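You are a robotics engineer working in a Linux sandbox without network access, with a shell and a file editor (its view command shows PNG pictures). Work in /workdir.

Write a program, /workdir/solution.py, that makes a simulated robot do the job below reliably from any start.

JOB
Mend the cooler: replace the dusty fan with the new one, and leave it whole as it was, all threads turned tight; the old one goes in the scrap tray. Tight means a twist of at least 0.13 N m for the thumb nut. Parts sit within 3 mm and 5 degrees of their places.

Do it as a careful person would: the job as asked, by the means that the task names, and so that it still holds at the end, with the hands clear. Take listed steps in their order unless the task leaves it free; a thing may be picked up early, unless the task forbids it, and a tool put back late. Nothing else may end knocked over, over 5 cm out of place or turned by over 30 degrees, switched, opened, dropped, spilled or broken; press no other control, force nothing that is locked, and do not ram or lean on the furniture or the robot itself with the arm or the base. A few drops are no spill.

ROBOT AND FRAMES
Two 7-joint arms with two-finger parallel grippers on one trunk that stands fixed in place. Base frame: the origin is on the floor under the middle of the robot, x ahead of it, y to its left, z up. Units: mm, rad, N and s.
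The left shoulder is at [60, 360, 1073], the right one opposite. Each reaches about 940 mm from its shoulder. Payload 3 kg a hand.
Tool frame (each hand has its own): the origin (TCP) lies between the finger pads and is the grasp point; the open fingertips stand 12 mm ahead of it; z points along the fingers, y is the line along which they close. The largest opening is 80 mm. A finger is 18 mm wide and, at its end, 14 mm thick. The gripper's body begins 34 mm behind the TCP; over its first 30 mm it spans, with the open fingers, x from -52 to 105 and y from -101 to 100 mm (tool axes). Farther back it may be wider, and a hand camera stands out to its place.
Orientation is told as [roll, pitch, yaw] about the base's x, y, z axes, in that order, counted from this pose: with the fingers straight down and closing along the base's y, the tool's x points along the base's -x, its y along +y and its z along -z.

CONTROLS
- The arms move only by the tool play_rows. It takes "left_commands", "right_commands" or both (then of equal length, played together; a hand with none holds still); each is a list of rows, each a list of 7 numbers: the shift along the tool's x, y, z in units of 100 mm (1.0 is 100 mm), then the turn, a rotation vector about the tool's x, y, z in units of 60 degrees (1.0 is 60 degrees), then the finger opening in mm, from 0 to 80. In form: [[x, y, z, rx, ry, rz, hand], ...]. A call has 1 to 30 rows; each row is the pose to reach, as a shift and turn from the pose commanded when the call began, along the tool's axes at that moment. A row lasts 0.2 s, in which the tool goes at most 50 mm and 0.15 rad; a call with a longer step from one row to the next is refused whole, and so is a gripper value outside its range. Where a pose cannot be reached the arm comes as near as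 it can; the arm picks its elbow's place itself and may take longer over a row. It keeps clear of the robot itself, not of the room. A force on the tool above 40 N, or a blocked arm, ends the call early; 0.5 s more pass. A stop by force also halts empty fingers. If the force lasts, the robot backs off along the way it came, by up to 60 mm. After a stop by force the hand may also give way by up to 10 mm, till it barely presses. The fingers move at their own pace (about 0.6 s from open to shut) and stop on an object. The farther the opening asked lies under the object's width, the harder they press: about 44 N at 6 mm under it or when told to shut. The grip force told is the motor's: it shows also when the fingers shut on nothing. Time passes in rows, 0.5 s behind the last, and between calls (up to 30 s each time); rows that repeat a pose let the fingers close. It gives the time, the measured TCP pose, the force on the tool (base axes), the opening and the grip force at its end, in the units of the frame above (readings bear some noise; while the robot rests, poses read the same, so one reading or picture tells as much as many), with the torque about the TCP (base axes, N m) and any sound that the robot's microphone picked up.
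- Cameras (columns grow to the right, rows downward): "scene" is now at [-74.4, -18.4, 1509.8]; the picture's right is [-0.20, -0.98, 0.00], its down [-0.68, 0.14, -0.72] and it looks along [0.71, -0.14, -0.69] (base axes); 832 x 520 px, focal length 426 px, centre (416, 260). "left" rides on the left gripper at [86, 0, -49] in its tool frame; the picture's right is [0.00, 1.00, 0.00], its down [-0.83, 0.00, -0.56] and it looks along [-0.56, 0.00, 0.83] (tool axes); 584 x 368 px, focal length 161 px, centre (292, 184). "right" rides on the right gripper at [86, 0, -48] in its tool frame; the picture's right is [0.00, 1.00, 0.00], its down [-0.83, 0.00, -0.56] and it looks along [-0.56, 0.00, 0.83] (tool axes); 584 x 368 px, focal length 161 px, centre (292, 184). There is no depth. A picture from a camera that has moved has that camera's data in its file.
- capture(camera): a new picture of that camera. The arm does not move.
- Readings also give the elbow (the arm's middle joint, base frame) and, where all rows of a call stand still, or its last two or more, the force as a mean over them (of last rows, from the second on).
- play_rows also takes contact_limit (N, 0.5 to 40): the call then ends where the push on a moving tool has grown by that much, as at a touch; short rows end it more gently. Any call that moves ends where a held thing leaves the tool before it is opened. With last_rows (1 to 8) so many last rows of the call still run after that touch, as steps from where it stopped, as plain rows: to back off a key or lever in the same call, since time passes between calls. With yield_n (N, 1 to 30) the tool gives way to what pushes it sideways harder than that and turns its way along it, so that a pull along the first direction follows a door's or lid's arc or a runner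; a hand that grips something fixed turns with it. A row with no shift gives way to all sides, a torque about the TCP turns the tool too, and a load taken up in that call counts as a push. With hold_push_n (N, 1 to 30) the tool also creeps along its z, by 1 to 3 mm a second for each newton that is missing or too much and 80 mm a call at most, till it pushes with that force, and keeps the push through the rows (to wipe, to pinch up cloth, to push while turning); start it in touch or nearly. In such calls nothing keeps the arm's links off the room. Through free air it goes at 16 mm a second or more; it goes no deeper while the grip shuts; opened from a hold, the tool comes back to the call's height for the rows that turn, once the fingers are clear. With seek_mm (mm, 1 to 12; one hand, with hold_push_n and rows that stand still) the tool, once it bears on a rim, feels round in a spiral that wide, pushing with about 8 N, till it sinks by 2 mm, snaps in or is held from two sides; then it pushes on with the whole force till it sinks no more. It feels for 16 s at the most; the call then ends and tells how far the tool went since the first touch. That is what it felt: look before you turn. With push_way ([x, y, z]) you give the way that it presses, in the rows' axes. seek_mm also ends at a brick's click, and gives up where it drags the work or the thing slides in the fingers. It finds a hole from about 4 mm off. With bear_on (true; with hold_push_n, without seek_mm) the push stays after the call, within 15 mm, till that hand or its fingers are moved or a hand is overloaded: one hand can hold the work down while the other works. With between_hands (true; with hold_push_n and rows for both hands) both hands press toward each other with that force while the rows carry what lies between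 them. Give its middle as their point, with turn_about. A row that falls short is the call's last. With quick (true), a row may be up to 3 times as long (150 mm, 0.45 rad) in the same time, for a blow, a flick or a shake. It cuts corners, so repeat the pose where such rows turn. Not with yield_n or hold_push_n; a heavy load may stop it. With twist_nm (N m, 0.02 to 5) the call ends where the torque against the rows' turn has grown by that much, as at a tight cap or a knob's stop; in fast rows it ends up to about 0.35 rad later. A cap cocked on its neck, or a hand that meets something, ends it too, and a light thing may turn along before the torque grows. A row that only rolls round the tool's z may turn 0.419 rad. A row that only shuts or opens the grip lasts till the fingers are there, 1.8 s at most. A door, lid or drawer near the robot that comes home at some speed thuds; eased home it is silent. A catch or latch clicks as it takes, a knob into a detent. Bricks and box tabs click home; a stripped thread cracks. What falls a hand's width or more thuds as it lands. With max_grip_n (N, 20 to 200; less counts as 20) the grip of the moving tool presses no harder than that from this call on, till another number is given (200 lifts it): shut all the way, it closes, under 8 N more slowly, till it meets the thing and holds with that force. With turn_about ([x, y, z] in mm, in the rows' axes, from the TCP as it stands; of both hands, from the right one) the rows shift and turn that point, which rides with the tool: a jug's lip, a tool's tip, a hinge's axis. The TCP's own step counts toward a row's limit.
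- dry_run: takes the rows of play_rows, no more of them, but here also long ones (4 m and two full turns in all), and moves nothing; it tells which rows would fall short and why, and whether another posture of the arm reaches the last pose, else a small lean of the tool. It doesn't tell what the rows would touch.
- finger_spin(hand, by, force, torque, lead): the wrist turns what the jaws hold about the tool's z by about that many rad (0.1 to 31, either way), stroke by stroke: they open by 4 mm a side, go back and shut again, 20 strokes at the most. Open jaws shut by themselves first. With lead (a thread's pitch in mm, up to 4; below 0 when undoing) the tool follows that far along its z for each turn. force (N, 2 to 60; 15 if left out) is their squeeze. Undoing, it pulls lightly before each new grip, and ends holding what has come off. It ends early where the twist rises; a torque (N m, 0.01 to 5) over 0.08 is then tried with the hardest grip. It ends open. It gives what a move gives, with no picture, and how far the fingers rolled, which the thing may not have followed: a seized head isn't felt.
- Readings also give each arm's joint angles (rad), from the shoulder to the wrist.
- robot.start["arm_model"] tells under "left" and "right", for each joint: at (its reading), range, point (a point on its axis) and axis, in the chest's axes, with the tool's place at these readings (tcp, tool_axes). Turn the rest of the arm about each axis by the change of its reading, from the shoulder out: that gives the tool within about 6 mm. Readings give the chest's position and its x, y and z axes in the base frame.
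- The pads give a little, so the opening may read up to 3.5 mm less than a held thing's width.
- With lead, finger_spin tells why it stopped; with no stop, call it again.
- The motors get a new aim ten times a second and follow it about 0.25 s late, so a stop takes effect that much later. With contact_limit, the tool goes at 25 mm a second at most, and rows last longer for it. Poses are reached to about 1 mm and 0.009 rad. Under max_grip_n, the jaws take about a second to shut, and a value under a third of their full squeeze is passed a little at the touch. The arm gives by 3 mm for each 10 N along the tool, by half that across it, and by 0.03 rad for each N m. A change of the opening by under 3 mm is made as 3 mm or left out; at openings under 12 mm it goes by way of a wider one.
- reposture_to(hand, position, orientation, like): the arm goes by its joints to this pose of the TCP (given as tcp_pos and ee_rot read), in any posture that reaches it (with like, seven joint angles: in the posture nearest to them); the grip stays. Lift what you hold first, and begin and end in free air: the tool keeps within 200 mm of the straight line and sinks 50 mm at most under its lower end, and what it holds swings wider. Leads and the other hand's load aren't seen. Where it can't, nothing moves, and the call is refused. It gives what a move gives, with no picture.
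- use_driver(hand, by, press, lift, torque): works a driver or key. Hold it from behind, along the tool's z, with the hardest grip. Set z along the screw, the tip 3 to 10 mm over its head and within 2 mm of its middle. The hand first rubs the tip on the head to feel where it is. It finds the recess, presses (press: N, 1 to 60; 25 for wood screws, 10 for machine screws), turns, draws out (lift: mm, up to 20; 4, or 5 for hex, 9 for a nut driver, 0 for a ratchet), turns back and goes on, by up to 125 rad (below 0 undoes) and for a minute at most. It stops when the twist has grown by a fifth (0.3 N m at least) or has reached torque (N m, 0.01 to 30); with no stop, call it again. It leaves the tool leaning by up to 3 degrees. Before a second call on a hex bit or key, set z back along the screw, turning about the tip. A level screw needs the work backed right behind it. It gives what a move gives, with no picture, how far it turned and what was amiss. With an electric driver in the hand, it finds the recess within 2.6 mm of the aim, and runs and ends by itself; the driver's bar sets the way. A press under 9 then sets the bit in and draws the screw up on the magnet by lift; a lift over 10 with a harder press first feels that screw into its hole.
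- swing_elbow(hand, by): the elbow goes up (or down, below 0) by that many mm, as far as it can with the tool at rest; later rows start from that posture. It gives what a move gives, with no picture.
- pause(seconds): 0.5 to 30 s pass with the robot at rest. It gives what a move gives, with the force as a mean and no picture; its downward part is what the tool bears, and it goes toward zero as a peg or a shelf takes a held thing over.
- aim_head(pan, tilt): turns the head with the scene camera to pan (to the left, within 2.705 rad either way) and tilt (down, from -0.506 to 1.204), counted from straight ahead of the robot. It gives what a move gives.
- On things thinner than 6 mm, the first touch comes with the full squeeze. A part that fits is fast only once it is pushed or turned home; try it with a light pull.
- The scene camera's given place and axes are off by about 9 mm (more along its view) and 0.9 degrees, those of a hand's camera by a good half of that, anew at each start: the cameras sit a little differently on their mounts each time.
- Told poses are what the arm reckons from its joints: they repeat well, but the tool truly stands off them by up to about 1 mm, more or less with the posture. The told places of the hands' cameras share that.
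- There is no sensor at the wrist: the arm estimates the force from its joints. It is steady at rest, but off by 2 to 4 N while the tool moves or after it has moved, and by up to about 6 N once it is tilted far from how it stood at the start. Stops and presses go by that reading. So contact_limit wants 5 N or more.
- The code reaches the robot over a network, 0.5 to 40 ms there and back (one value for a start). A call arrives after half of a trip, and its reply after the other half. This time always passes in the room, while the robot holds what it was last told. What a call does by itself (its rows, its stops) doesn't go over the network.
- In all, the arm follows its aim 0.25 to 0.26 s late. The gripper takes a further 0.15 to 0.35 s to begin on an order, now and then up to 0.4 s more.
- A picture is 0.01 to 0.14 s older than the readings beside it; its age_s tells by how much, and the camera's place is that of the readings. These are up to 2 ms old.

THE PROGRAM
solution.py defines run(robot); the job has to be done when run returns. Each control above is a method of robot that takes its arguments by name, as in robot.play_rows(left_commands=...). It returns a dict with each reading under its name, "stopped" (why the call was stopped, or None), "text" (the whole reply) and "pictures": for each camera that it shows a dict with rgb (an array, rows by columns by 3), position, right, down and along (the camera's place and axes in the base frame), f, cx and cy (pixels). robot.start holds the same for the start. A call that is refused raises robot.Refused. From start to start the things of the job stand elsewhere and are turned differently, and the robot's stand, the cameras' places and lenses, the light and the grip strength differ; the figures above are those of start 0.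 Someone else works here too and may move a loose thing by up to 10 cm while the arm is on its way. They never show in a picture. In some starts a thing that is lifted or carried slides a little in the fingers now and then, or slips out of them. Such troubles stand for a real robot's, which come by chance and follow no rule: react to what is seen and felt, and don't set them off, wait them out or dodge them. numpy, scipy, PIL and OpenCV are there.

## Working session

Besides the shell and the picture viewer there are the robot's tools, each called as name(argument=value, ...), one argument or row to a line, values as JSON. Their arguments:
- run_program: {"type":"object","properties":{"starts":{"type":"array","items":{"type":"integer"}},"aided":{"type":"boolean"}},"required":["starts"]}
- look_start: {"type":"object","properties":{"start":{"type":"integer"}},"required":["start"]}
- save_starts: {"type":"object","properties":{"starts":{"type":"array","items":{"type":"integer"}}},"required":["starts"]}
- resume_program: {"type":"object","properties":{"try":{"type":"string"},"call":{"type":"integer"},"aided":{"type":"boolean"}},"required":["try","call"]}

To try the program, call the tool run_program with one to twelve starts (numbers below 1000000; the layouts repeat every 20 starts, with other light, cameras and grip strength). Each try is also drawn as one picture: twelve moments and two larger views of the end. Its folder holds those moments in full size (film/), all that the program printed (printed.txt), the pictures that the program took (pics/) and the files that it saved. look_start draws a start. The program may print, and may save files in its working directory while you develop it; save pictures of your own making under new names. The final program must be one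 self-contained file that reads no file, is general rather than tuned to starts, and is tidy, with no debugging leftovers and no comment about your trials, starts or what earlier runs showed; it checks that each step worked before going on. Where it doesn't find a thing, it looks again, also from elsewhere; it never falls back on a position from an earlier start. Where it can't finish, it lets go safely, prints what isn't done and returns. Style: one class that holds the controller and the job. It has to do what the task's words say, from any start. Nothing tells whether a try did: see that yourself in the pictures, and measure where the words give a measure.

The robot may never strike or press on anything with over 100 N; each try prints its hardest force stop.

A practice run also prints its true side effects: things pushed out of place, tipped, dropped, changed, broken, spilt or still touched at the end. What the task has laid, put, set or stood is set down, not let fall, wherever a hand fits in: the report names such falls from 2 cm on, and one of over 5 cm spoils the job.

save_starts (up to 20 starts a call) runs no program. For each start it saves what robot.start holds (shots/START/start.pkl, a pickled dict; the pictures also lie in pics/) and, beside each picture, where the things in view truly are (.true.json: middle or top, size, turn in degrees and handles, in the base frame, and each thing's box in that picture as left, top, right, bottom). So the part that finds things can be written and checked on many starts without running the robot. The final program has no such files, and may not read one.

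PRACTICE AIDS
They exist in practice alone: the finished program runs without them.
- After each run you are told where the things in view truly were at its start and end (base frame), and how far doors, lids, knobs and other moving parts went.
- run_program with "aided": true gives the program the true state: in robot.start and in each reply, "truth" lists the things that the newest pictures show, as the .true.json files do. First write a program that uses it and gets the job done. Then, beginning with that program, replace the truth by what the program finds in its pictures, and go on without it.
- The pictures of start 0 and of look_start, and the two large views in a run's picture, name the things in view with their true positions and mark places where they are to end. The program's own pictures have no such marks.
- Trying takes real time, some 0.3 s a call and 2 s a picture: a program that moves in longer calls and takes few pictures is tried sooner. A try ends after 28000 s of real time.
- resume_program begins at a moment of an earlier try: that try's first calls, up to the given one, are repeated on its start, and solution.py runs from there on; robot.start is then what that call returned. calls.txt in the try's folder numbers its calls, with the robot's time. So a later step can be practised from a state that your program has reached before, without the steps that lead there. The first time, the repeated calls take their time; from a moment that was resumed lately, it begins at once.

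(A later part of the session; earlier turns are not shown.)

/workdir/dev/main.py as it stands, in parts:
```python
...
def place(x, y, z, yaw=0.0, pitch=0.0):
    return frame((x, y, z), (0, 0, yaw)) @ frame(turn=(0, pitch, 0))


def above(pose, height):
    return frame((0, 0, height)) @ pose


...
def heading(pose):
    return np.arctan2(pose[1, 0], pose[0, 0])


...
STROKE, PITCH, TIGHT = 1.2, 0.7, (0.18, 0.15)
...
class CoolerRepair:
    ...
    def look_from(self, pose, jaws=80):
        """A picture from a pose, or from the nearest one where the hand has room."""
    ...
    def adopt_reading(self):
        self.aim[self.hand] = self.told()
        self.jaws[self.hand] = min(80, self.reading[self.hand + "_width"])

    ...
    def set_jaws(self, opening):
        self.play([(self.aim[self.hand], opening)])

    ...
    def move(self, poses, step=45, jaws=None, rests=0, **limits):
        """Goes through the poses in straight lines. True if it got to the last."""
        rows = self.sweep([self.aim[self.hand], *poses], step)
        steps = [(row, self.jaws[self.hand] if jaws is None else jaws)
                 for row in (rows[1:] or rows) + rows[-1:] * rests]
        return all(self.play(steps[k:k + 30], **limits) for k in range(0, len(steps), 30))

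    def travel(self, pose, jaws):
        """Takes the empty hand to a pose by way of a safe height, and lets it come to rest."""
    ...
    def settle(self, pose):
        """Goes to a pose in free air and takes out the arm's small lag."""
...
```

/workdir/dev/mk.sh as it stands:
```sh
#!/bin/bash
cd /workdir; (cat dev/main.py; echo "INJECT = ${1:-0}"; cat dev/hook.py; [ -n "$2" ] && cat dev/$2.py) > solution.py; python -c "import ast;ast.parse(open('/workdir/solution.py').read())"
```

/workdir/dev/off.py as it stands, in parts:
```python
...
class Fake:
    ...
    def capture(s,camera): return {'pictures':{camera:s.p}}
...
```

run_program(
  starts=[200,201,202,203,204,205,206,207,208,209,210,211],
)

```text
start 200: the program ran to its end; ended at 969 s after 495 calls; force stops 0; side effects: none; picture: runs/039_start200/film.png
truly, at the start (base frame, mm): new fan middle [717.0, 61.0, 746.0], turned 139.0 degrees; copper heat pipe middle [798.0, -131.0, 762.0], turned -90.0 degrees; clamp bar middle [790.0, -78.0, 777.0], turned -90.0 degrees; thumb nut middle [790.0, -48.0, 781.0], turned -90.0 degrees; thumb nut middle [790.0, -108.0, 781.0], turned -90.0 degrees; dusty fan middle [754.0, -172.0, 760.0], turned -90.0 degrees; scrap tray top [797.0, -345.0, 744.0], turned -90.0 degrees; rubber foot middle [657.0, 265.0, 746.0], turned -95.0 degrees; rubber foot middle [717.0, 265.0, 746.0], turned -81.0 degrees; plug block middle [787.0, 265.0, 750.0], turned -82.0 degrees; battery cover middle [737.0, 345.0, 750.0], turned 2.0 degrees; battery cell middle [645.0, 450.0, 753.0], turned -180.0 degrees; scrap tray middle [797.0, -345.0, 751.0], turned -90.0 degrees
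truly, at the end (base frame, mm): new fan middle [754.0, -172.0, 760.0], turned -90.0 degrees; copper heat pipe middle [798.0, -131.0, 762.0], turned -90.0 degrees; clamp bar middle [791.0, -77.0, 777.0], turned -90.0 degrees; thumb nut middle [790.0, -48.0, 781.0], turned -64.0 degrees; thumb nut middle [790.0, -108.0, 781.0], turned -90.0 degrees; dusty fan middle [797.0, -346.0, 750.0], turned -90.0 degrees; scrap tray top [797.0, -345.0, 744.0], turned -90.0 degrees; battery cell middle [645.0, 450.0, 753.0], turned -180.0 degrees; scrap tray middle [797.0, -345.0, 751.0], turned -90.0 degrees; rubber foot middle [657.0, 265.0, 746.0], turned -95.0 degrees; cell holder middle [653.0, 550.0, 745.0], turned -90.0 degrees
Done: the cooler has its new fan and the dusty one lies in the scrap tray.

start 201: the program ran to its end; ended at 932 s after 478 calls; force stops 0; side effects: none; picture: runs/039_start201/film.png
truly, at the start (base frame, mm): new fan middle [463.0, 60.0, 746.0], turned -150.0 degrees; copper heat pipe middle [548.0, -131.0, 762.0], turned -90.0 degrees; clamp bar middle [540.0, -78.0, 777.0], turned -90.0 degrees; thumb nut middle [540.0, -48.0, 781.0], turned -90.0 degrees; thumb nut middle [540.0, -108.0, 781.0], turned -90.0 degrees; dusty fan middle [504.0, -172.0, 760.0], turned -90.0 degrees; scrap tray top [547.0, -345.0, 744.0], turned -90.0 degrees; scrap tray middle [547.0, -345.0, 751.0], turned -90.0 degrees; rubber foot middle [407.0, 265.0, 746.0], turned -95.0 degrees; rubber foot middle [467.0, 265.0, 746.0], turned -81.0 degrees; plug block middle [537.0, 265.0, 750.0], turned -82.0 degrees; battery cover middle [487.0, 345.0, 750.0], turned 2.0 degrees
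truly, at the end (base frame, mm): new fan middle [504.0, -172.0, 760.0], turned -90.0 degrees; copper heat pipe middle [548.0, -131.0, 762.0], turned -90.0 degrees; clamp bar middle [540.0, -78.0, 777.0], turned -90.0 degrees; thumb nut middle [540.0, -48.0, 781.0], turned 54.0 degrees; thumb nut middle [540.0, -108.0, 781.0], turned 48.0 degrees; dusty fan middle [548.0, -345.0, 750.0], turned -89.0 degrees; scrap tray top [547.0, -345.0, 744.0], turned -90.0 degrees; scrap tray middle [547.0, -345.0, 751.0], turned -90.0 degrees; battery cell middle [395.0, 450.0, 753.0], turned -180.0 degrees; battery cover middle [487.0, 345.0, 750.0], turned 2.0 degrees; rubber foot middle [407.0, 265.0, 746.0], turned -95.0 degrees; protection board middle [442.0, 550.0, 753.0], turned -90.0 degrees; leaflet middle [766.0, -172.0, 873.0], turned -88.0 degrees; rubber foot middle [467.0, 265.0, 746.0], turned -81.0 degrees; cell holder middle [403.0, 550.0, 745.0], turned -90.0 degrees; plug block middle [537.0, 265.0, 750.0], turned -82.0 degrees
Done: the cooler has its new fan and the dusty one lies in the scrap tray.

start 202: the program ran to its end; ended at 939 s after 495 calls; force stops 0; side effects: none; picture: runs/039_start202/film.png
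truly, at the start (base frame, mm): new fan middle [432.0, -89.0, 746.0], turned 96.0 degrees; copper heat pipe middle [598.0, -131.0, 762.0], turned -90.0 degrees; clamp bar middle [590.0, -78.0, 777.0], turned -90.0 degrees; thumb nut middle [590.0, -48.0, 781.0], turned -90.0 degrees; thumb nut middle [590.0, -108.0, 781.0], turned -90.0 degrees; dusty fan middle [554.0, -172.0, 760.0], turned -90.0 degrees; scrap tray top [597.0, -345.0, 744.0], turned -90.0 degrees; plug block middle [587.0, 265.0, 750.0], turned -82.0 degrees; rubber foot middle [517.0, 265.0, 746.0], turned -81.0 degrees; battery cover middle [537.0, 345.0, 750.0], turned 2.0 degrees; rubber foot middle [457.0, 265.0, 746.0], turned -95.0 degrees; scrap tray middle [597.0, -345.0, 751.0], turned -90.0 degrees; leaflet middle [794.0, -213.0, 873.0], turned -83.0 degrees
truly, at the end (base frame, mm): new fan middle [554.0, -172.0, 760.0], turned -90.0 degrees; copper heat pipe middle [598.0, -131.0, 762.0], turned -90.0 degrees; clamp bar middle [591.0, -78.0, 777.0], turned -90.0 degrees; thumb nut middle [590.0, -48.0, 781.0], turned 52.0 degrees; thumb nut middle [590.0, -108.0, 781.0], turned 41.0 degrees; dusty fan middle [598.0, -346.0, 750.0], turned -90.0 degrees; scrap tray top [597.0, -345.0, 744.0], turned -90.0 degrees; scrap tray middle [597.0, -345.0, 751.0], turned -90.0 degrees; battery cell middle [445.0, 450.0, 753.0], turned 180.0 degrees; battery cover middle [537.0, 345.0, 750.0], turned 2.0 degrees; rubber foot middle [457.0, 265.0, 746.0], turned -95.0 degrees; protection board middle [492.0, 550.0, 753.0], turned -90.0 degrees; leaflet middle [794.0, -213.0, 873.0], turned -83.0 degrees; cell holder middle [453.0, 550.0, 745.0], turned -90.0 degrees; rubber foot middle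 [517.0, 265.0, 746.0], turned -81.0 degrees; plug block middle [587.0, 265.0, 750.0], turned -82.0 degrees
Done: the cooler has its new fan and the dusty one lies in the scrap tray.

start 203: the program ran to its end; ended at 1018 s after 488 calls; force stops 0; side effects: none; picture: runs/039_start203/film.png
truly, at the start (base frame, mm): new fan middle [538.0, 3.0, 746.0], turned -32.0 degrees; copper heat pipe middle [698.0, -131.0, 762.0], turned -90.0 degrees; clamp bar middle [690.0, -78.0, 777.0], turned -90.0 degrees; thumb nut middle [690.0, -48.0, 781.0], turned -90.0 degrees; thumb nut middle [690.0, -108.0, 781.0], turned -90.0 degrees; dusty fan middle [654.0, -172.0, 760.0], turned -90.0 degrees; scrap tray top [697.0, -345.0, 744.0], turned -90.0 degrees; scrap tray middle [697.0, -345.0, 751.0], turned -90.0 degrees; rubber foot middle [557.0, 265.0, 746.0], turned -95.0 degrees; rubber foot middle [617.0, 265.0, 746.0], turned -81.0 degrees; plug block middle [687.0, 265.0, 750.0], turned -82.0 degrees; battery cover middle [637.0, 345.0, 750.0], turned 2.0 degrees
truly, at the end (base frame, mm): new fan middle [654.0, -172.0, 760.0], turned -90.0 degrees; copper heat pipe middle [698.0, -130.0, 762.0], turned -90.0 degrees; clamp bar middle [690.0, -77.0, 777.0], turned -90.0 degrees; thumb nut middle [690.0, -48.0, 781.0], turned 60.0 degrees; thumb nut middle [690.0, -108.0, 781.0], turned 54.0 degrees; dusty fan middle [697.0, -345.0, 750.0], turned -90.0 degrees; scrap tray top [697.0, -345.0, 744.0], turned -90.0 degrees; battery cell middle [545.0, 450.0, 753.0], turned -180.0 degrees; scrap tray middle [697.0, -345.0, 751.0], turned -90.0 degrees; rubber foot middle [557.0, 265.0, 746.0], turned -95.0 degrees; cell holder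 middle [553.0, 550.0, 745.0], turned -90.0 degrees; battery cover middle [637.0, 345.0, 750.0], turned 2.0 degrees; protection board middle [592.0, 550.0, 753.0], turned -90.0 degrees; rubber foot middle [617.0, 265.0, 746.0], turned -81.0 degrees
Done: the cooler has its new fan and the dusty one lies in the scrap tray.

start 204: the program ran to its end; ended at 1186 s after 548 calls; force stops 0; side effects: none; picture: runs/039_start204/film.png
truly, at the start (base frame, mm): new fan middle [542.0, 84.0, 746.0], turned 156.0 degrees; copper heat pipe middle [548.0, -131.0, 762.0], turned -90.0 degrees; clamp bar middle [540.0, -78.0, 777.0], turned -90.0 degrees; thumb nut middle [540.0, -48.0, 781.0], turned -90.0 degrees; thumb nut middle [540.0, -108.0, 781.0], turned -90.0 degrees; dusty fan middle [504.0, -172.0, 760.0], turned -90.0 degrees; scrap tray top [547.0, -345.0, 744.0], turned -90.0 degrees; plug block middle [537.0, 265.0, 750.0], turned -82.0 degrees; rubber foot middle [467.0, 265.0, 746.0], turned -81.0 degrees; scrap tray middle [547.0, -345.0, 751.0], turned -90.0 degrees; battery cover middle [487.0, 345.0, 750.0], turned 2.0 degrees; rubber foot middle [407.0, 265.0, 746.0], turned -95.0 degrees; leaflet middle [820.0, -124.0, 873.0], turned -84.0 degrees; battery cell middle [395.0, 450.0, 753.0], turned -180.0 degrees
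truly, at the end (base frame, mm): new fan middle [504.0, -172.0, 760.0], turned -90.0 degrees; copper heat pipe middle [548.0, -130.0, 762.0], turned -90.0 degrees; clamp bar middle [541.0, -77.0, 777.0], turned -90.0 degrees; thumb nut middle [540.0, -48.0, 781.0], turned 49.0 degrees; thumb nut middle [540.0, -108.0, 781.0], turned -131.0 degrees; dusty fan middle [548.0, -345.0, 750.0], turned -90.0 degrees; scrap tray top [547.0, -345.0, 744.0], turned -90.0 degrees; scrap tray middle [547.0, -345.0, 751.0], turned -90.0 degrees; battery cell middle [395.0, 450.0, 753.0], turned -180.0 degrees; battery cover middle [487.0, 345.0, 750.0], turned 2.0 degrees; rubber foot middle [407.0, 265.0, 746.0], turned -95.0 degrees; protection board middle [442.0, 550.0, 753.0], turned -90.0 degrees; rubber foot middle [467.0, 265.0, 746.0], turned -81.0 degrees; cell holder middle [403.0, 550.0, 745.0], turned -90.0 degrees; plug block middle [537.0, 265.0, 750.0], turned -82.0 degrees; leaflet middle [820.0, -124.0, 873.0], turned -84.0 degrees
Done: the cooler has its new fan and the dusty one lies in the scrap tray.

start 205: the program ran to its end; ended at 938 s after 489 calls; force stops 0; side effects: none; picture: runs/039_start205/film.png
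truly, at the start (base frame, mm): new fan middle [553.0, 84.0, 746.0], turned -162.0 degrees; copper heat pipe middle [598.0, -181.0, 762.0], turned -90.0 degrees; clamp bar middle [590.0, -128.0, 777.0], turned -90.0 degrees; thumb nut middle [590.0, -98.0, 781.0], turned -90.0 degrees; thumb nut middle [590.0, -158.0, 781.0], turned -90.0 degrees; dusty fan middle [554.0, -222.0, 760.0], turned -90.0 degrees; scrap tray top [597.0, -395.0, 744.0], turned -90.0 degrees; scrap tray middle [597.0, -395.0, 751.0], turned -90.0 degrees; rubber foot middle [457.0, 215.0, 746.0], turned -95.0 degrees; rubber foot middle [517.0, 215.0, 746.0], turned -81.0 degrees; plug block middle [587.0, 215.0, 750.0], turned -82.0 degrees; battery cover middle [537.0, 295.0, 750.0], turned 2.0 degrees
truly, at the end (base frame, mm): new fan middle [554.0, -221.0, 760.0], turned -90.0 degrees; copper heat pipe middle [598.0, -181.0, 762.0], turned -90.0 degrees; clamp bar middle [591.0, -127.0, 777.0], turned -90.0 degrees; thumb nut middle [590.0, -98.0, 781.0], turned 60.0 degrees; thumb nut middle [590.0, -158.0, 781.0], turned 52.0 degrees; dusty fan middle [597.0, -395.0, 750.0], turned -90.0 degrees; scrap tray top [597.0, -395.0, 744.0], turned -90.0 degrees; battery cell middle [445.0, 400.0, 753.0], turned -180.0 degrees; scrap tray middle [597.0, -395.0, 751.0], turned -90.0 degrees; protection board middle [492.0, 500.0, 753.0], turned -90.0 degrees; cell holder middle [453.0, 500.0, 745.0], turned -90.0 degrees; battery cover middle [537.0, 295.0, 750.0], turned 2.0 degrees; rubber foot middle [457.0, 215.0, 746.0], turned -95.0 degrees; rubber foot middle [517.0, 215.0, 746.0], turned -81.0 degrees; plug block middle [587.0, 215.0, 750.0], turned -82.0 degrees
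Done: the cooler has its new fan and the dusty one lies in the scrap tray.

start 206: the program ran to its end; ended at 1329 s after 531 calls; force stops 0; side effects: none; picture: runs/039_start206/film.png
truly, at the start (base frame, mm): new fan middle [495.0, 115.0, 746.0], turned -76.0 degrees; copper heat pipe middle [598.0, -131.0, 762.0], turned -90.0 degrees; clamp bar middle [590.0, -78.0, 777.0], turned -90.0 degrees; thumb nut middle [590.0, -48.0, 781.0], turned -90.0 degrees; thumb nut middle [590.0, -108.0, 781.0], turned -90.0 degrees; dusty fan middle [554.0, -172.0, 760.0], turned -90.0 degrees; scrap tray top [597.0, -345.0, 744.0], turned -90.0 degrees; scrap tray middle [597.0, -345.0, 751.0], turned -90.0 degrees; rubber foot middle [517.0, 265.0, 746.0], turned -81.0 degrees; plug block middle [587.0, 265.0, 750.0], turned -82.0 degrees; rubber foot middle [457.0, 265.0, 746.0], turned -95.0 degrees; battery cover middle [537.0, 345.0, 750.0], turned 2.0 degrees; leaflet middle [832.0, -110.0, 873.0], turned -84.0 degrees
truly, at the end (base frame, mm): new fan middle [554.0, -171.0, 760.0], turned -90.0 degrees; copper heat pipe middle [598.0, -131.0, 762.0], turned -90.0 degrees; clamp bar middle [590.0, -77.0, 777.0], turned -90.0 degrees; thumb nut middle [590.0, -48.0, 781.0], turned 36.0 degrees; thumb nut middle [590.0, -108.0, 781.0], turned 42.0 degrees; dusty fan middle [596.0, -345.0, 750.0], turned -90.0 degrees; scrap tray top [597.0, -345.0, 744.0], turned -90.0 degrees; scrap tray middle [597.0, -345.0, 751.0], turned -90.0 degrees; battery cell middle [445.0, 450.0, 753.0], turned -180.0 degrees; battery cover middle [537.0, 345.0, 750.0], turned 2.0 degrees; rubber foot middle [457.0, 265.0, 746.0], turned -95.0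 degrees; protection board middle [492.0, 550.0, 753.0], turned -90.0 degrees; cell holder middle [453.0, 550.0, 745.0], turned -90.0 degrees; rubber foot middle [517.0, 265.0, 746.0], turned -81.0 degrees; plug block middle [587.0, 265.0, 750.0], turned -82.0 degrees; leaflet middle [832.0, -110.0, 873.0], turned -84.0 degrees
Done: the cooler has its new fan and the dusty one lies in the scrap tray.

start 207: the program ran to its end; ended at 1057 s after 512 calls; force stops 0; side effects: none; picture: runs/039_start207/film.png
truly, at the start (base frame, mm): new fan middle [583.0, 162.0, 746.0], turned -35.0 degrees; copper heat pipe middle [548.0, -131.0, 762.0], turned -90.0 degrees; clamp bar middle [540.0, -78.0, 777.0], turned -90.0 degrees; thumb nut middle [540.0, -48.0, 781.0], turned -90.0 degrees; thumb nut middle [540.0, -108.0, 781.0], turned -90.0 degrees; dusty fan middle [504.0, -172.0, 760.0], turned -90.0 degrees; scrap tray top [547.0, -345.0, 744.0], turned -90.0 degrees; plug block middle [537.0, 265.0, 750.0], turned -82.0 degrees; rubber foot middle [467.0, 265.0, 746.0], turned -81.0 degrees; rubber foot middle [407.0, 265.0, 746.0], turned -95.0 degrees; scrap tray middle [547.0, -345.0, 751.0], turned -90.0 degrees; battery cover middle [487.0, 345.0, 750.0], turned 2.0 degrees; leaflet middle [758.0, -242.0, 873.0], turned -98.0 degrees
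truly, at the end (base frame, mm): new fan middle [504.0, -172.0, 760.0], turned -90.0 degrees; copper heat pipe middle [549.0, -131.0, 762.0], turned -90.0 degrees; clamp bar middle [540.0, -77.0, 777.0], turned -90.0 degrees; thumb nut middle [540.0, -48.0, 781.0], turned 39.0 degrees; thumb nut middle [540.0, -108.0, 781.0], turned 42.0 degrees; dusty fan middle [548.0, -346.0, 750.0], turned -90.0 degrees; scrap tray top [547.0, -345.0, 744.0], turned -90.0 degrees; scrap tray middle [547.0, -345.0, 751.0], turned -90.0 degrees; battery cell middle [395.0, 450.0, 753.0], turned -180.0 degrees; leaflet middle [758.0, -242.0, 873.0], turned -98.0 degrees; battery cover middle [487.0, 345.0, 750.0], turned 2.0 degrees; rubber foot middle [407.0, 265.0, 746.0], turned -95.0 degrees; protection board middle [442.0, 550.0, 753.0], turned -90.0 degrees; rubber foot middle [467.0, 265.0, 746.0], turned -81.0 degrees; cell holder middle [403.0, 550.0, 745.0], turned -90.0 degrees; plug block middle [537.0, 265.0, 750.0], turned -82.0 degrees
Done: the cooler has its new fan and the dusty one lies in the scrap tray.

start 208: the program ran to its end; ended at 969 s after 498 calls; force stops 0; side effects: none; picture: runs/039_start208/film.png
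truly, at the start (base frame, mm): new fan middle [702.0, 131.0, 746.0], turned 84.0 degrees; copper heat pipe middle [698.0, -131.0, 762.0], turned -90.0 degrees; clamp bar middle [690.0, -78.0, 777.0], turned -90.0 degrees; thumb nut middle [690.0, -48.0, 781.0], turned -90.0 degrees; thumb nut middle [690.0, -108.0, 781.0], turned -90.0 degrees; dusty fan middle [654.0, -172.0, 760.0], turned -90.0 degrees; scrap tray top [697.0, -345.0, 744.0], turned -90.0 degrees; scrap tray middle [697.0, -345.0, 751.0], turned -90.0 degrees; rubber foot middle [557.0, 265.0, 746.0], turned -95.0 degrees; rubber foot middle [617.0, 265.0, 746.0], turned -81.0 degrees; plug block middle [687.0, 265.0, 750.0], turned -82.0 degrees; battery cover middle [637.0, 345.0, 750.0], turned 2.0 degrees
truly, at the end (base frame, mm): new fan middle [654.0, -171.0, 760.0], turned -90.0 degrees; copper heat pipe middle [698.0, -130.0, 762.0], turned -90.0 degrees; clamp bar middle [691.0, -78.0, 777.0], turned -90.0 degrees; thumb nut middle [690.0, -48.0, 781.0], turned 51.0 degrees; thumb nut middle [690.0, -108.0, 781.0], turned 47.0 degrees; dusty fan middle [698.0, -345.0, 750.0], turned -89.0 degrees; scrap tray top [697.0, -345.0, 744.0], turned -90.0 degrees; battery cell middle [545.0, 450.0, 753.0], turned -180.0 degrees; scrap tray middle [697.0, -345.0, 751.0], turned -90.0 degrees; rubber foot middle [557.0, 265.0, 746.0], turned -95.0 degrees; cell holder middle [553.0, 550.0, 745.0], turned -90.0 degrees; protection board middle [592.0, 550.0, 753.0], turned -90.0 degrees; battery cover middle [637.0, 345.0, 750.0], turned 2.0 degrees; rubber foot middle [617.0, 265.0, 746.0], turned -81.0 degrees
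Done: the cooler has its new fan and the dusty one lies in the scrap tray.

start 209: the program ran to its end; ended at 909 s after 472 calls; force stops 0; side effects: none; picture: runs/039_start209/film.png
truly, at the start (base frame, mm): new fan middle [566.0, 160.0, 746.0], turned 110.0 degrees; copper heat pipe middle [598.0, -131.0, 762.0], turned -90.0 degrees; clamp bar middle [590.0, -78.0, 777.0], turned -90.0 degrees; thumb nut middle [590.0, -48.0, 781.0], turned -90.0 degrees; thumb nut middle [590.0, -108.0, 781.0], turned -90.0 degrees; dusty fan middle [554.0, -172.0, 760.0], turned -90.0 degrees; scrap tray top [597.0, -345.0, 744.0], turned -90.0 degrees; rubber foot middle [517.0, 265.0, 746.0], turned -81.0 degrees; plug block middle [587.0, 265.0, 750.0], turned -82.0 degrees; rubber foot middle [457.0, 265.0, 746.0], turned -95.0 degrees; battery cover middle [537.0, 345.0, 750.0], turned 2.0 degrees; scrap tray middle [597.0, -345.0, 751.0], turned -90.0 degrees; leaflet middle [792.0, -128.0, 873.0], turned -86.0 degrees; battery cell middle [445.0, 450.0, 753.0], turned -180.0 degrees
truly, at the end (base frame, mm): new fan middle [554.0, -172.0, 760.0], turned -90.0 degrees; copper heat pipe middle [598.0, -130.0, 762.0], turned -90.0 degrees; clamp bar middle [590.0, -77.0, 777.0], turned -90.0 degrees; thumb nut middle [590.0, -48.0, 781.0], turned 51.0 degrees; thumb nut middle [590.0, -108.0, 781.0], turned 58.0 degrees; dusty fan middle [598.0, -345.0, 750.0], turned -89.0 degrees; scrap tray top [597.0, -345.0, 744.0], turned -90.0 degrees; scrap tray middle [597.0, -345.0, 751.0], turned -90.0 degrees; battery cell middle [445.0, 450.0, 753.0], turned -180.0 degrees; battery cover middle [537.0, 345.0, 750.0], turned 2.0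 degrees; rubber foot middle [457.0, 265.0, 746.0], turned -95.0 degrees; protection board middle [492.0, 550.0, 753.0], turned -90.0 degrees; cell holder middle [453.0, 550.0, 745.0], turned -90.0 degrees; rubber foot middle [517.0, 265.0, 746.0], turned -81.0 degrees; leaflet middle [792.0, -128.0, 873.0], turned -86.0 degrees; plug block middle [587.0, 265.0, 750.0], turned -82.0 degrees
Done: the cooler has its new fan and the dusty one lies in the scrap tray.

start 210: the program ran to its end; ended at 940 s after 484 calls; force stops 0; side effects: none; picture: runs/039_start210/film.png
truly, at the start (base frame, mm): new fan middle [637.0, -16.0, 746.0], turned 100.0 degrees; copper heat pipe middle [698.0, -231.0, 762.0], turned -90.0 degrees; clamp bar middle [690.0, -178.0, 777.0], turned -90.0 degrees; thumb nut middle [690.0, -148.0, 781.0], turned -90.0 degrees; thumb nut middle [690.0, -208.0, 781.0], turned -90.0 degrees; dusty fan middle [654.0, -272.0, 760.0], turned -90.0 degrees; scrap tray top [697.0, -445.0, 744.0], turned -90.0 degrees; rubber foot middle [557.0, 165.0, 746.0], turned -95.0 degrees; rubber foot middle [617.0, 165.0, 746.0], turned -81.0 degrees; plug block middle [687.0, 165.0, 750.0], turned -82.0 degrees; battery cover middle [637.0, 245.0, 750.0], turned 2.0 degrees; battery cell middle [545.0, 350.0, 753.0], turned 180.0 degrees; scrap tray middle [697.0, -445.0, 751.0], turned -90.0 degrees; protection board middle [592.0, 450.0, 753.0], turned -90.0 degrees; cell holder middle [553.0, 450.0, 745.0], turned -90.0 degrees
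truly, at the end (base frame, mm): new fan middle [654.0, -272.0, 760.0], turned -90.0 degrees; copper heat pipe middle [698.0, -231.0, 762.0], turned -90.0 degrees; clamp bar middle [690.0, -177.0, 777.0], turned -90.0 degrees; thumb nut middle [690.0, -148.0, 781.0], turned 51.0 degrees; thumb nut middle [690.0, -208.0, 781.0], turned 61.0 degrees; dusty fan middle [699.0, -446.0, 750.0], turned -90.0 degrees; scrap tray top [697.0, -445.0, 744.0], turned -90.0 degrees; battery cell middle [545.0, 350.0, 753.0], turned 180.0 degrees; cell holder middle [553.0, 450.0, 745.0], turned -90.0 degrees; protection board middle [592.0, 450.0, 753.0], turned -90.0 degrees; scrap tray middle [697.0, -445.0, 751.0], turned -90.0 degrees; battery cover middle [637.0, 245.0, 750.0], turned 2.0 degrees; rubber foot middle [557.0, 165.0, 746.0], turned -95.0 degrees
Done: the cooler has its new fan and the dusty one lies in the scrap tray.

start 211: the program ran to its end; ended at 1336 s after 537 calls; force stops 0; side effects: none; picture: runs/039_start211/film.png
truly, at the start (base frame, mm): new fan middle [505.0, 151.0, 746.0], turned -31.0 degrees; copper heat pipe middle [598.0, -131.0, 762.0], turned -90.0 degrees; clamp bar middle [590.0, -78.0, 777.0], turned -90.0 degrees; thumb nut middle [590.0, -48.0, 781.0], turned -90.0 degrees; thumb nut middle [590.0, -108.0, 781.0], turned -90.0 degrees; dusty fan middle [554.0, -172.0, 760.0], turned -90.0 degrees; scrap tray top [597.0, -345.0, 744.0], turned -90.0 degrees; scrap tray middle [597.0, -345.0, 751.0], turned -90.0 degrees; rubber foot middle [457.0, 265.0, 746.0], turned -95.0 degrees; rubber foot middle [517.0, 265.0, 746.0], turned -81.0 degrees; plug block middle [587.0, 265.0, 750.0], turned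 -82.0 degrees; leaflet middle [819.0, -84.0, 873.0], turned -99.0 degrees; battery cover middle [537.0, 345.0, 750.0], turned 2.0 degrees
truly, at the end (base frame, mm): new fan middle [554.0, -171.0, 760.0], turned -90.0 degrees; copper heat pipe middle [598.0, -130.0, 762.0], turned -90.0 degrees; clamp bar middle [590.0, -78.0, 777.0], turned -90.0 degrees; thumb nut middle [590.0, -48.0, 781.0], turned -101.0 degrees; thumb nut middle [590.0, -108.0, 781.0], turned 140.0 degrees; dusty fan middle [598.0, -345.0, 750.0], turned -90.0 degrees; scrap tray top [597.0, -345.0, 744.0], turned -90.0 degrees; scrap tray middle [597.0, -345.0, 751.0], turned -90.0 degrees; battery cell middle [445.0, 450.0, 753.0], turned -180.0 degrees; battery cover middle [537.0, 345.0, 750.0], turned 2.0 degrees; rubber foot middle [457.0, 265.0, 746.0], turned -95.0 degrees; protection board middle [492.0, 550.0, 753.0], turned -90.0 degrees; cell holder middle [453.0, 550.0, 745.0], turned -90.0 degrees; rubber foot middle [517.0, 265.0, 746.0], turned -81.0 degrees; plug block middle [587.0, 265.0, 750.0], turned -82.0 degrees; leaflet middle [819.0, -84.0, 873.0], turned -99.0 degrees
Done: the cooler has its new fan and the dusty one lies in the scrap tray.
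```

```bash
cd /workdir; ls runs/039_start204; head -3 runs/039_start204/calls.txt | cut -c1-200; grep -i spin runs/039_start204/calls.txt | tail -4 | cut -c1-260; for r in runs/039_*; do echo "$r spin=$(grep -c finger_spin $r/calls.txt) torque=$(grep -c 'rose to the torque' $r/calls.txt) left=$(grep -c 'left the tool' $r/calls.txt)"; done
```

```text
calls.txt
film
film.png
pics
printed.txt
solution.py
1 1.2 s play_rows
2 3.4 s play_rows
3 4.4 s reposture_to
494 1100.8 s finger_spin
496 1112.1 s finger_spin
498 1130.7 s finger_spin
500 1145.3 s finger_spin
runs/039_start200 spin=10 torque=0 left=0
runs/039_start201 spin=10 torque=0 left=0
runs/039_start202 spin=5 torque=0 left=0
runs/039_start203 spin=13 torque=0 left=0
runs/039_start204 spin=17 torque=0 left=0
runs/039_start205 spin=11 torque=0 left=0
runs/039_start206 spin=29 torque=0 left=0
runs/039_start207 spin=13 torque=0 left=0
runs/039_start208 spin=6 torque=0 left=0
runs/039_start209 spin=5 torque=0 left=0
runs/039_start210 spin=9 torque=0 left=0
runs/039_start211 spin=41 torque=0 left=0
```

View /workdir/runs/039_start204/film.png

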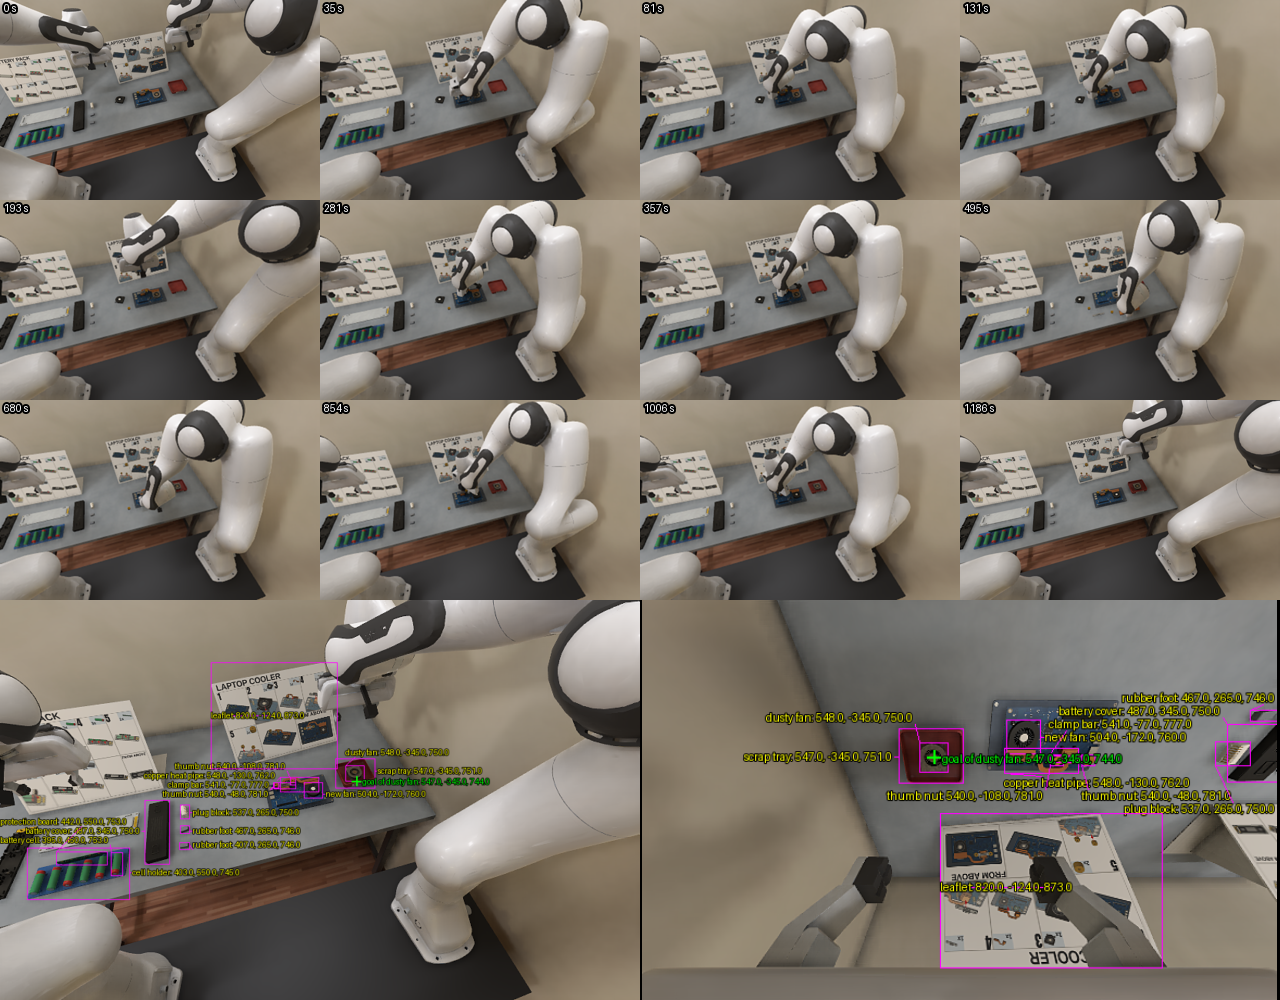

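```bash
cd /workdir; python - <<'EOF'
import re,glob
for r in sorted(glob.glob('/workdir/runs/03[267]_*')):
    t=open(r+'/log.txt').read(); out=[]
    for blk in t.split('> tighten ')[1:]:
        blk=blk.split('< tighten')[0]
        sp=re.findall(r'spin (0\.\d+) (.*)',blk)
        out.append('%d@%s'%(len(sp),sp[-1][0]) + ('' if 'rose to' in sp[-1][1] else '!'))
    ff=re.findall(r'< check_hold \w+ \([\d.]+, ([\d.]+)',t)
    yaw=re.findall(r'\[\(\[[^\]]*\], (\S+), 0\), \(\[[^\]]*\], (\S+), 0\)\]',t)
    print(r[-8:],out,'grip',max(map(float,ff)) if ff else None, yaw[-1] if yaw else '')
EOF
grep "spin " runs/036_start131/log.txt | tail -21 | cut -c1-230
```

```text
start102 ['3@0.18', '3@0.18'] grip 50.6 ('139.0', '122.0')
start103 ['3@0.18', '12@0.18'] grip 56.4 ('132.0', '142.0')
start104 ['2@0.18', '6@0.18'] grip 50.6 ('155.0', '199.0')
start105 ['1@0.18', '3@0.18'] grip 47.5 ('162.0', '196.0')
start106 ['3@0.18', '7@0.18'] grip 44.7 ('143.0', '150.0')
start108 ['5@0.18', '6@0.18'] grip 46.7 ('142.0', '140.0')
start109 ['10@0.18', '9@0.18'] grip 54.5 ('69.0', '17.0')
start112 ['6@0.18', '2@0.18'] grip 48.5 ('134.0', '38.0')
start113 ['3@0.18', '2@0.18'] grip 45.2 ('138.0', '143.0')
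start115 ['6@0.18', '6@0.18'] grip 48.6 ('31.0', '91.0')
start116 ['2@0.18', '3@0.18'] grip 43.5 ('149.0', '147.0')
start119 ['4@0.18', '6@0.18'] grip 53.2 ('136.0', '138.0')
start120 ['11@0.18', '7@0.18'] grip 60.1 ('154.0', '160.0')
start121 ['3@0.18', '13@0.18'] grip 57.2 ('11.0', '42.0')
start123 ['9@0.18', '14@0.18'] grip 58.5 ('70.0', '128.0')
start127 ['13@0.18', '19@0.15'] grip 60.5 ('33.0', '-22.0')
start130 ['3@0.18', '6@0.18'] grip 54.2 ('122.0', '189.0')
start131 ['8@0.18', '13@0.18'] grip 54.5 ('220.0', '140.0')
start134 ['3@0.18', '6@0.18'] grip 45.2 ('128.0', '135.0')
start137 ['3@0.18', '6@0.18'] grip 47.4 ('126.0', '127.0')
start138 [] grip 56.4 ('167.0', '165.0')
start142 ['9@0.18', '15@0.18'] grip 55.6 ('130.0', '149.0')
start148 ['2@0.18', '3@0.18'] grip 43.2 ('132.0', '142.0')
start159 ['15@0.18', '7@0.18'] grip 60.4 ('163.0', '130.0')
start124 ['6@0.18', '9@0.18'] grip 57.4 ('161.0', '159.0')
start125 ['19@0.15', '5@0.18'] grip 56.1 ('158.0', '224.0')
start126 ['8@0.18', '6@0.18'] grip 53.7 ('146.0', '133.0')
start129 ['12@0.18', '19@0.15'] grip 57.7 ('133.0', '138.0')
start132 ['6@0.18', '3@0.18'] grip 55.5 ('148.0', '130.0')
start133 ['3@0.18', '6@0.18'] grip 51.3 ('159.0', '145.0')
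start135 ['1@0.18', '6@0.18'] grip 53.7 ('146.0', '169.0')
start136 ['6@0.18', '3@0.18'] grip 44.3 ('147.0', '156.0')
start138 ['15@0.18', '15@0.18'] grip 56.6 ('156.0', '139.0')
start139 ['6@0.18', '5@0.18'] grip 45.5 ('145.0', '150.0')
start141 ['3@0.18', '3@0.18'] grip 52.9 ('143.0', '210.0')
start147 ['12@0.18', '6@0.18'] grip 53.2 ('140.0', '227.0')
     spin 0.18 None [-0.003, -0.004, 0.972] 27.9 ['fingers rolled: 1.204']
     spin 0.18 None [0.0, 0.0, 0.97] 27.9 ['fingers rolled: 1.204']
     spin 0.18 None [0.0, -0.005, 0.815] 27.9 ['fingers rolled: 1.204']
     spin 0.18 None [0.0, 0.002, 0.921] 28.1 ['fingers rolled: 1.204']
     spin 0.18 None [0.0, -0.007, 1.513] 27.4 ['fingers rolled: 1.204']
     spin 0.18 None [0.002, 0.001, 0.969] 27.4 ['fingers rolled: 1.204']
     spin 0.18 None [0.002, 0.0, 0.962] 27.2 ['fingers rolled: 1.204']
     spin 0.18 the twist at the wrist rose to the torque asked for [-0.002, 0.005, 2.105] 27.9 ['fingers rolled: 0.035']
     spin 0.18 None [0.004, -0.004, 0.98] 27.9 ['fingers rolled: 1.204']
     spin 0.18 None [0.002, 0.003, 0.969] 28.3 ['fingers rolled: 1.204']
     spin 0.18 None [-0.004, 0.002, 0.977] 28.3 ['fingers rolled: 1.204']
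     spin 0.18 None [-0.005, -0.002, 0.977] 27.9 ['fingers rolled: 1.204']
     spin 0.18 None [0.002, -0.002, 0.974] 27.9 ['fingers rolled: 1.204']
     spin 0.18 None [0.002, -0.002, 1.367] 28.3 ['fingers rolled: 1.204']
     spin 0.18 None [0.0, 0.003, 0.92] 27.4 ['fingers rolled: 1.204']
     spin 0.18 None [0.0, -0.005, 0.813] 27.4 ['fingers rolled: 1.204']
     spin 0.18 None [0.0, -0.003, 0.796] 27.4 ['fingers rolled: 1.204']
     spin 0.18 None [0.002, 0.002, 0.733] 27.4 ['fingers rolled: 1.204']
     spin 0.18 None [0.002, 0.005, 1.0] 27.9 ['fingers rolled: 1.204']
     spin 0.18 None [0.002, -0.002, 0.997] 27.9 ['fingers rolled: 1.204']
     spin 0.18 the twist at the wrist rose to the torque asked for [0.002, -0.002, 1.922] 27.9 ['fingers rolled: 0.96']
```

```bash
cd /workdir; cut -c1-220 dev/exp014.py | head -40; ls runs | grep ^014; for r in runs/014*; do head -c 1500 $r/printed.txt; break; done; tail -1 runs/036_start127/calls.txt; grep finger_spin runs/036_start127/calls.txt | awk '{printf "%s ",$1}'
```

```text
import numpy as np, pickle, time
from scipy.spatial.transform import Rotation as Rot
R0=np.diag([-1.,1,-1])
def rpy(r,p,y): return Rot.from_euler('xyz',[r,p,y]).as_matrix()@R0
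def Y(y): return rpy(0,0,y)
class Ctl:
    def __init__(s,robot):
        s.r=robot; s.last=robot.start; s.cmd={}; s.grip={}
        for h in('left','right'):
            s.cmd[h]=s.pose(h); s.grip[h]=s.last[h+'_width']
        s.shots=[]
    def pose(s,h): return np.array(s.last[h+'_tcp_pos'],float), rpy(*s.last[h+'_ee_rot'])
    def path(s,h,pts,**kw):
        p0,Q=s.cmd[h]; rows=[]
        for p,R,g in pts:
            rows.append([round(float(x),3) for x in (*(Q.T@(np.array(p,float)-p0)/100),*(Rot.from_matrix(Q.T@R).as_rotvec()/(np.pi/3)),g)])
        s.last=s.r.play_rows(**{h+'_commands':rows},**kw); s.grip[h]=g; r=np.array(rows[-1])
        s.cmd[h]=(p0+Q@r[:3]*100,Q@Rot.from_rotvec(r[3:6]*np.pi/3).as_matrix())
        if s.last['stopped'] and 'contact_limit' not in kw and 'twist_nm' not in kw: print('!!!',s.last['stopped'])
        if s.last['stopped'] or 'hold_push_n' in kw: s.cmd[h]=s.pose(h)
        return s.last
    def move(s,h,p,R=None,g=None,step=45,hold=0,ang=0.14,**kw):
        p0,Q=s.cmd[h]; R=Q if R is None else R; g=s.grip[h] if g is None else g
        d=np.array(p,float)-p0; w=Rot.from_matrix(Q.T@R).as_rotvec()
        n=int(max(1,np.ceil(np.linalg.norm(d)/step),np.ceil(np.linalg.norm(w)/ang)))
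        pts=[(p0+d*k/n,Q@Rot.from_rotvec(w*k/n).as_matrix(),g) for k in range(1,n+1)]
        return s.path(h,pts+[pts[-1]]*hold,**kw)
    def fine(s,h,p,R=None,g=None,tol=0.3,**kw):
        R=s.cmd[h][1] if R is None else R
        s.move(h,p,R,g,**kw)
        for k in range(3):
            e=np.array(p)-s.pose(h)[0]
            if np.linalg.norm(e)<tol: break
            s.cmd[h]=s.pose(h); s.move(h,p,R)
        print('  fine',k,np.round(np.array(p)-s.pose(h)[0],2))
    def snap(s,c,tag=''):
        o=s.r.capture(camera=c); p=dict(o['pictures'][c]); p['tag']=tag; p['cam']=c
        p['tcp']=s.pose(c) if c!='scene' else None
        p['truth']=o.get('truth'); p['width']=s.last['right_width']
        s.shots.append(p); pickle.dump(s.shots,open('shots.pkl','wb')); return p
014_start0
014_start10
014_start11
014_start13
014_start14
014_start2
014_start3
014_start4
014_start5
014_start6
014_start7
014_start9
off [250.   0.   0.]
[ 0.3  1.8 -0.1] [0.202, 0.913, 0.18, 1.122, -0.155, 1.121, 0.38]
[0.2 0.1 1.1] [0.213, 0.997, 0.164, 1.159, -0.164, 0.998, 0.391]
[-0.2  0.1  0.4] [0.058, 0.991, 0.414, 1.239, -0.415, 0.99, -1.044]
[0.2 0.4 0.3] [0.401, 1.215, 0.209, 0.752, -0.593, 1.447, -0.916]
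[ 0.3  0.4 -0.2] [-0.175, 0.911, 0.656, 1.532, -0.642, 0.925, -2.452]
[0.2 0.5 0.1] [-0.031, 0.744, 0.377, 1.796, -1.107, 0.379, -1.943]
fan [717.0, 61.0, 746.0] 139.0
hover [717.0, 61.0, 746.0] [717.0, 61.0, 746.0]
down [717.0, 61.0, 746.0] None
  grip 29.2 rel [-7.9  0.2  9.3] yaw 90 tilt 0 w 53.0 44.1 None
  up5 30.0 rel [-8.1  0.   8.9] yaw 90 tilt 0 w 53.0 44.3 None
  up20 30.8 rel [-8.4 -0.2  9.3] yaw 90 tilt 0 w 53.0 44.5 None
  up55 31.7 rel [-8.3 -0.4  9. ] yaw 90 tilt 0 w 53.0 44.1 None
  m1 32.9 rel [-8.  -0.1  9.5] yaw 90 tilt 0 w 53.0 44.3 None
  m2 34.1 rel [-8.2  0.2  9.1] yaw 90 tilt 0 w 53.0 43.7 None
  m3 35.3 rel [-7.8 -0.2  9.7] yaw 90 tilt 0 w 53.0 44.2 None
  back 37.2 rel [-8.3 -0.1  9. ] yaw 90 tilt 0 w 53.0 43.9 None
  low 38.4 rel [-8.2  0.1  9.2] yaw 90 tilt 0 w 53.0 43.9 None
  set 40.2 rel [-8.6 -0.2  9. ] yaw 90 tilt 0 w 53.0 43.6 None
after {'name': 'new fan', 'centre': [718.0, 62.0, 746.0], 'size': [54.0, 58.0, 12.0], 'yaw': 139.0, 'tilt': 0, 'foot_top_z': [740.0, 752.0]}
hover [718.0, 62.0, 746.0] [718.0, 62.0, 746.0]
down [718.0, 62.0, 746.0] None
  grip 48.4 rel [-7.2 -0.3  9. ] yaw 90 tilt 0 w 53.0 43.7 None
  up5 49.2 rel [-7.3 -0.4  8.7] yaw 90 tilt 0 w 53.0554 1366.6 s play_rows
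384 386 388 390 392 394 396 398 400 402 404 406 408 466 468 470 472 474 476 478 480 482 484 486 488 490 492 494 496 498 500 502 
```

```bash
cd /workdir; cat > dev/test_twist.py <<'EOF'

def nut_yaw(c, xy):
    c.robot.capture(camera='right')
    t = [t for t in _T['t'] if 'thumb nut' in t['name']]
    return min(t, key=lambda t: norm(np.array(t['centre'][:2]) - xy))['yaw']

def TEST(c):
    c.hand = 'right'; c.look_from(place(500, -100, 950))
    nuts = [np.array(t['centre']) for t in _T['t'] if 'thumb nut' in t['name']]
    for n, way in zip(nuts, (-1, 1)):
        pose = place(n[0], n[1], 788.3, pi / 2 - 0.2 * way)
        c.travel(above(pose, 25), 24); c.settle(above(pose, 20)); c.move([pose], step=3, contact_limit=8)
        for jaws in (24, 0):
            c.move([pose], jaws=24); c.move([pose @ place(0, 0, 0, 0.03 * way)]); c.set_jaws(jaws); c.set_jaws(jaws); out = []
            m0 = c.reading['right_moment'][2]; y0 = nut_yaw(c, n[:2])
            for k in range(1, 16 if jaws == 0 else 5):
                c.move([pose @ place(0, 0, 0, (0.03 + 0.025 * k) * way)], rests=1)
                out.append('%.2f/%d' % (c.reading['right_moment'][2] * -way, (nut_yaw(c, n[:2]) - y0) * way if jaws == 0 else 0))
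            print('tighten' if way < 0 else 'undo', 'jaws', jaws, 'F', c.reading['right_finger_force'], 'm0 %.2f' % (m0 * -way), ' '.join(out))
        c.set_jaws(24); c.move([above(pose, 40)])
EOF
dev/mk.sh 0 test_twist
```

```text
(no output)
```

resume_program(
  try="036_start127",
  call=554,
  aided=true,
)

```text
start 127: the program ran to its end; ended at 1442 s after 109 calls; force stops 0; side effects: none; picture: runs/040_start127/film.png
truly, at the start (base frame, mm): new fan middle [583.0, 162.0, 746.0], turned -35.0 degrees; copper heat pipe middle [548.0, -131.0, 762.0], turned -90.0 degrees; clamp bar middle [540.0, -78.0, 777.0], turned -90.0 degrees; thumb nut middle [540.0, -48.0, 781.0], turned -90.0 degrees; thumb nut middle [540.0, -108.0, 781.0], turned -90.0 degrees; dusty fan middle [504.0, -172.0, 760.0], turned -90.0 degrees; scrap tray top [547.0, -345.0, 744.0], turned -90.0 degrees; scrap tray middle [547.0, -345.0, 751.0], turned -90.0 degrees; leaflet middle [758.0, -242.0, 873.0], turned -98.0 degrees; rubber foot middle [407.0, 265.0, 746.0], turned -95.0 degrees; rubber foot middle [467.0, 265.0, 746.0], turned -81.0 degrees; plug block middle [537.0, 265.0, 750.0], turned -82.0 degrees; battery cover middle [487.0, 345.0, 750.0], turned 2.0 degrees
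truly, at the end (base frame, mm): new fan middle [504.0, -172.0, 760.0], turned -90.0 degrees; copper heat pipe middle [548.0, -131.0, 762.0], turned -90.0 degrees; clamp bar middle [541.0, -78.0, 777.0], turned -90.0 degrees; thumb nut middle [540.0, -48.0, 781.0], turned -68.0 degrees; thumb nut middle [540.0, -108.0, 781.0], turned -94.0 degrees; dusty fan middle [547.0, -346.0, 750.0], turned -90.0 degrees; scrap tray top [547.0, -345.0, 744.0], turned -90.0 degrees; leaflet middle [758.0, -242.0, 873.0], turned -98.0 degrees; scrap tray middle [547.0, -345.0, 751.0], turned -90.0 degrees; battery cell middle [395.0, 450.0, 753.0], turned 180.0 degrees; battery cover middle [487.0, 345.0, 750.0], turned 2.0 degrees; rubber foot middle [407.0, 265.0, 746.0], turned -95.0 degrees; protection board middle [442.0, 550.0, 753.0], turned -90.0 degrees; rubber foot middle [467.0, 265.0, 746.0], turned -81.0 degrees; cell holder middle [403.0, 550.0, 745.0], turned -90.0 degrees; plug block middle [537.0, 265.0, 750.0], turned -82.0 degrees
tighten jaws 24 F 0.0 m0 0.08 0.07/0 0.12/0 0.03/0 0.12/0
tighten jaws 0 F 60.0 m0 0.01 0.17/1 0.16/2 0.20/3 0.16/4 0.23/6 0.20/7 0.27/8 0.34/9 0.14/9 0.25/9 0.19/10 0.11/10 0.04/10 0.01/11 0.06/11
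undo jaws 24 F 0.0 m0 -0.05 -0.05/0 -0.11/0 -0.19/0 -0.03/0
undo jaws 0 F 59.9 m0 -0.13 0.07/1 -0.09/1 -0.01/2 -0.05/3 -0.06/4 0.10/5 0.13/6 -0.15/8 -0.04/9 -0.07/11 0.01/12 -0.01/13 0.04/15 -0.01/16 -0.12/18
```

```bash
cd /workdir; cat > dev/test_twist2.py <<'EOF'

def nut_yaw(c, xy):
    c.robot.capture(camera='right')
    t = min([t for t in _T['t'] if 'thumb nut' in t['name']], key=lambda t: norm(np.array(t['centre'][:2]) - xy))
    return t['yaw']

def TEST(c):
    c.hand = 'right'; c.adopt_reading(); start = c.aim['right']; xy = start[:2, 3]; y = nut_yaw(c, xy); out = []
    for k in range(24):
        c.move([start]); t = c.reading['time_s']
        c.reading = c.robot.finger_spin(hand='right', by=STROKE, force=25, torque=0.18, lead=PITCH); c.adopt_reading()
        st, t = c.reading['stopped'], c.reading['time_s'] - t; end = heading(c.aim['right']) - heading(start)
        y0, y = y, nut_yaw(c, xy); out.append('%d(%.0fs,%.1f)%s' % ((y0 - y + 90) % 360 - 90, t, end, 'T' if st else ''))
    print(' '.join(out))
EOF
dev/mk.sh 0 test_twist2; sed -n 462,467p runs/036_start127/calls.txt
```

```text
462 1032.0 s play_rows
463 1039.5 s play_rows
464 1047.8 s play_rows
465 1048.6 s play_rows
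466 1056.0 s finger_spin
467 1058.6 s play_rows
```

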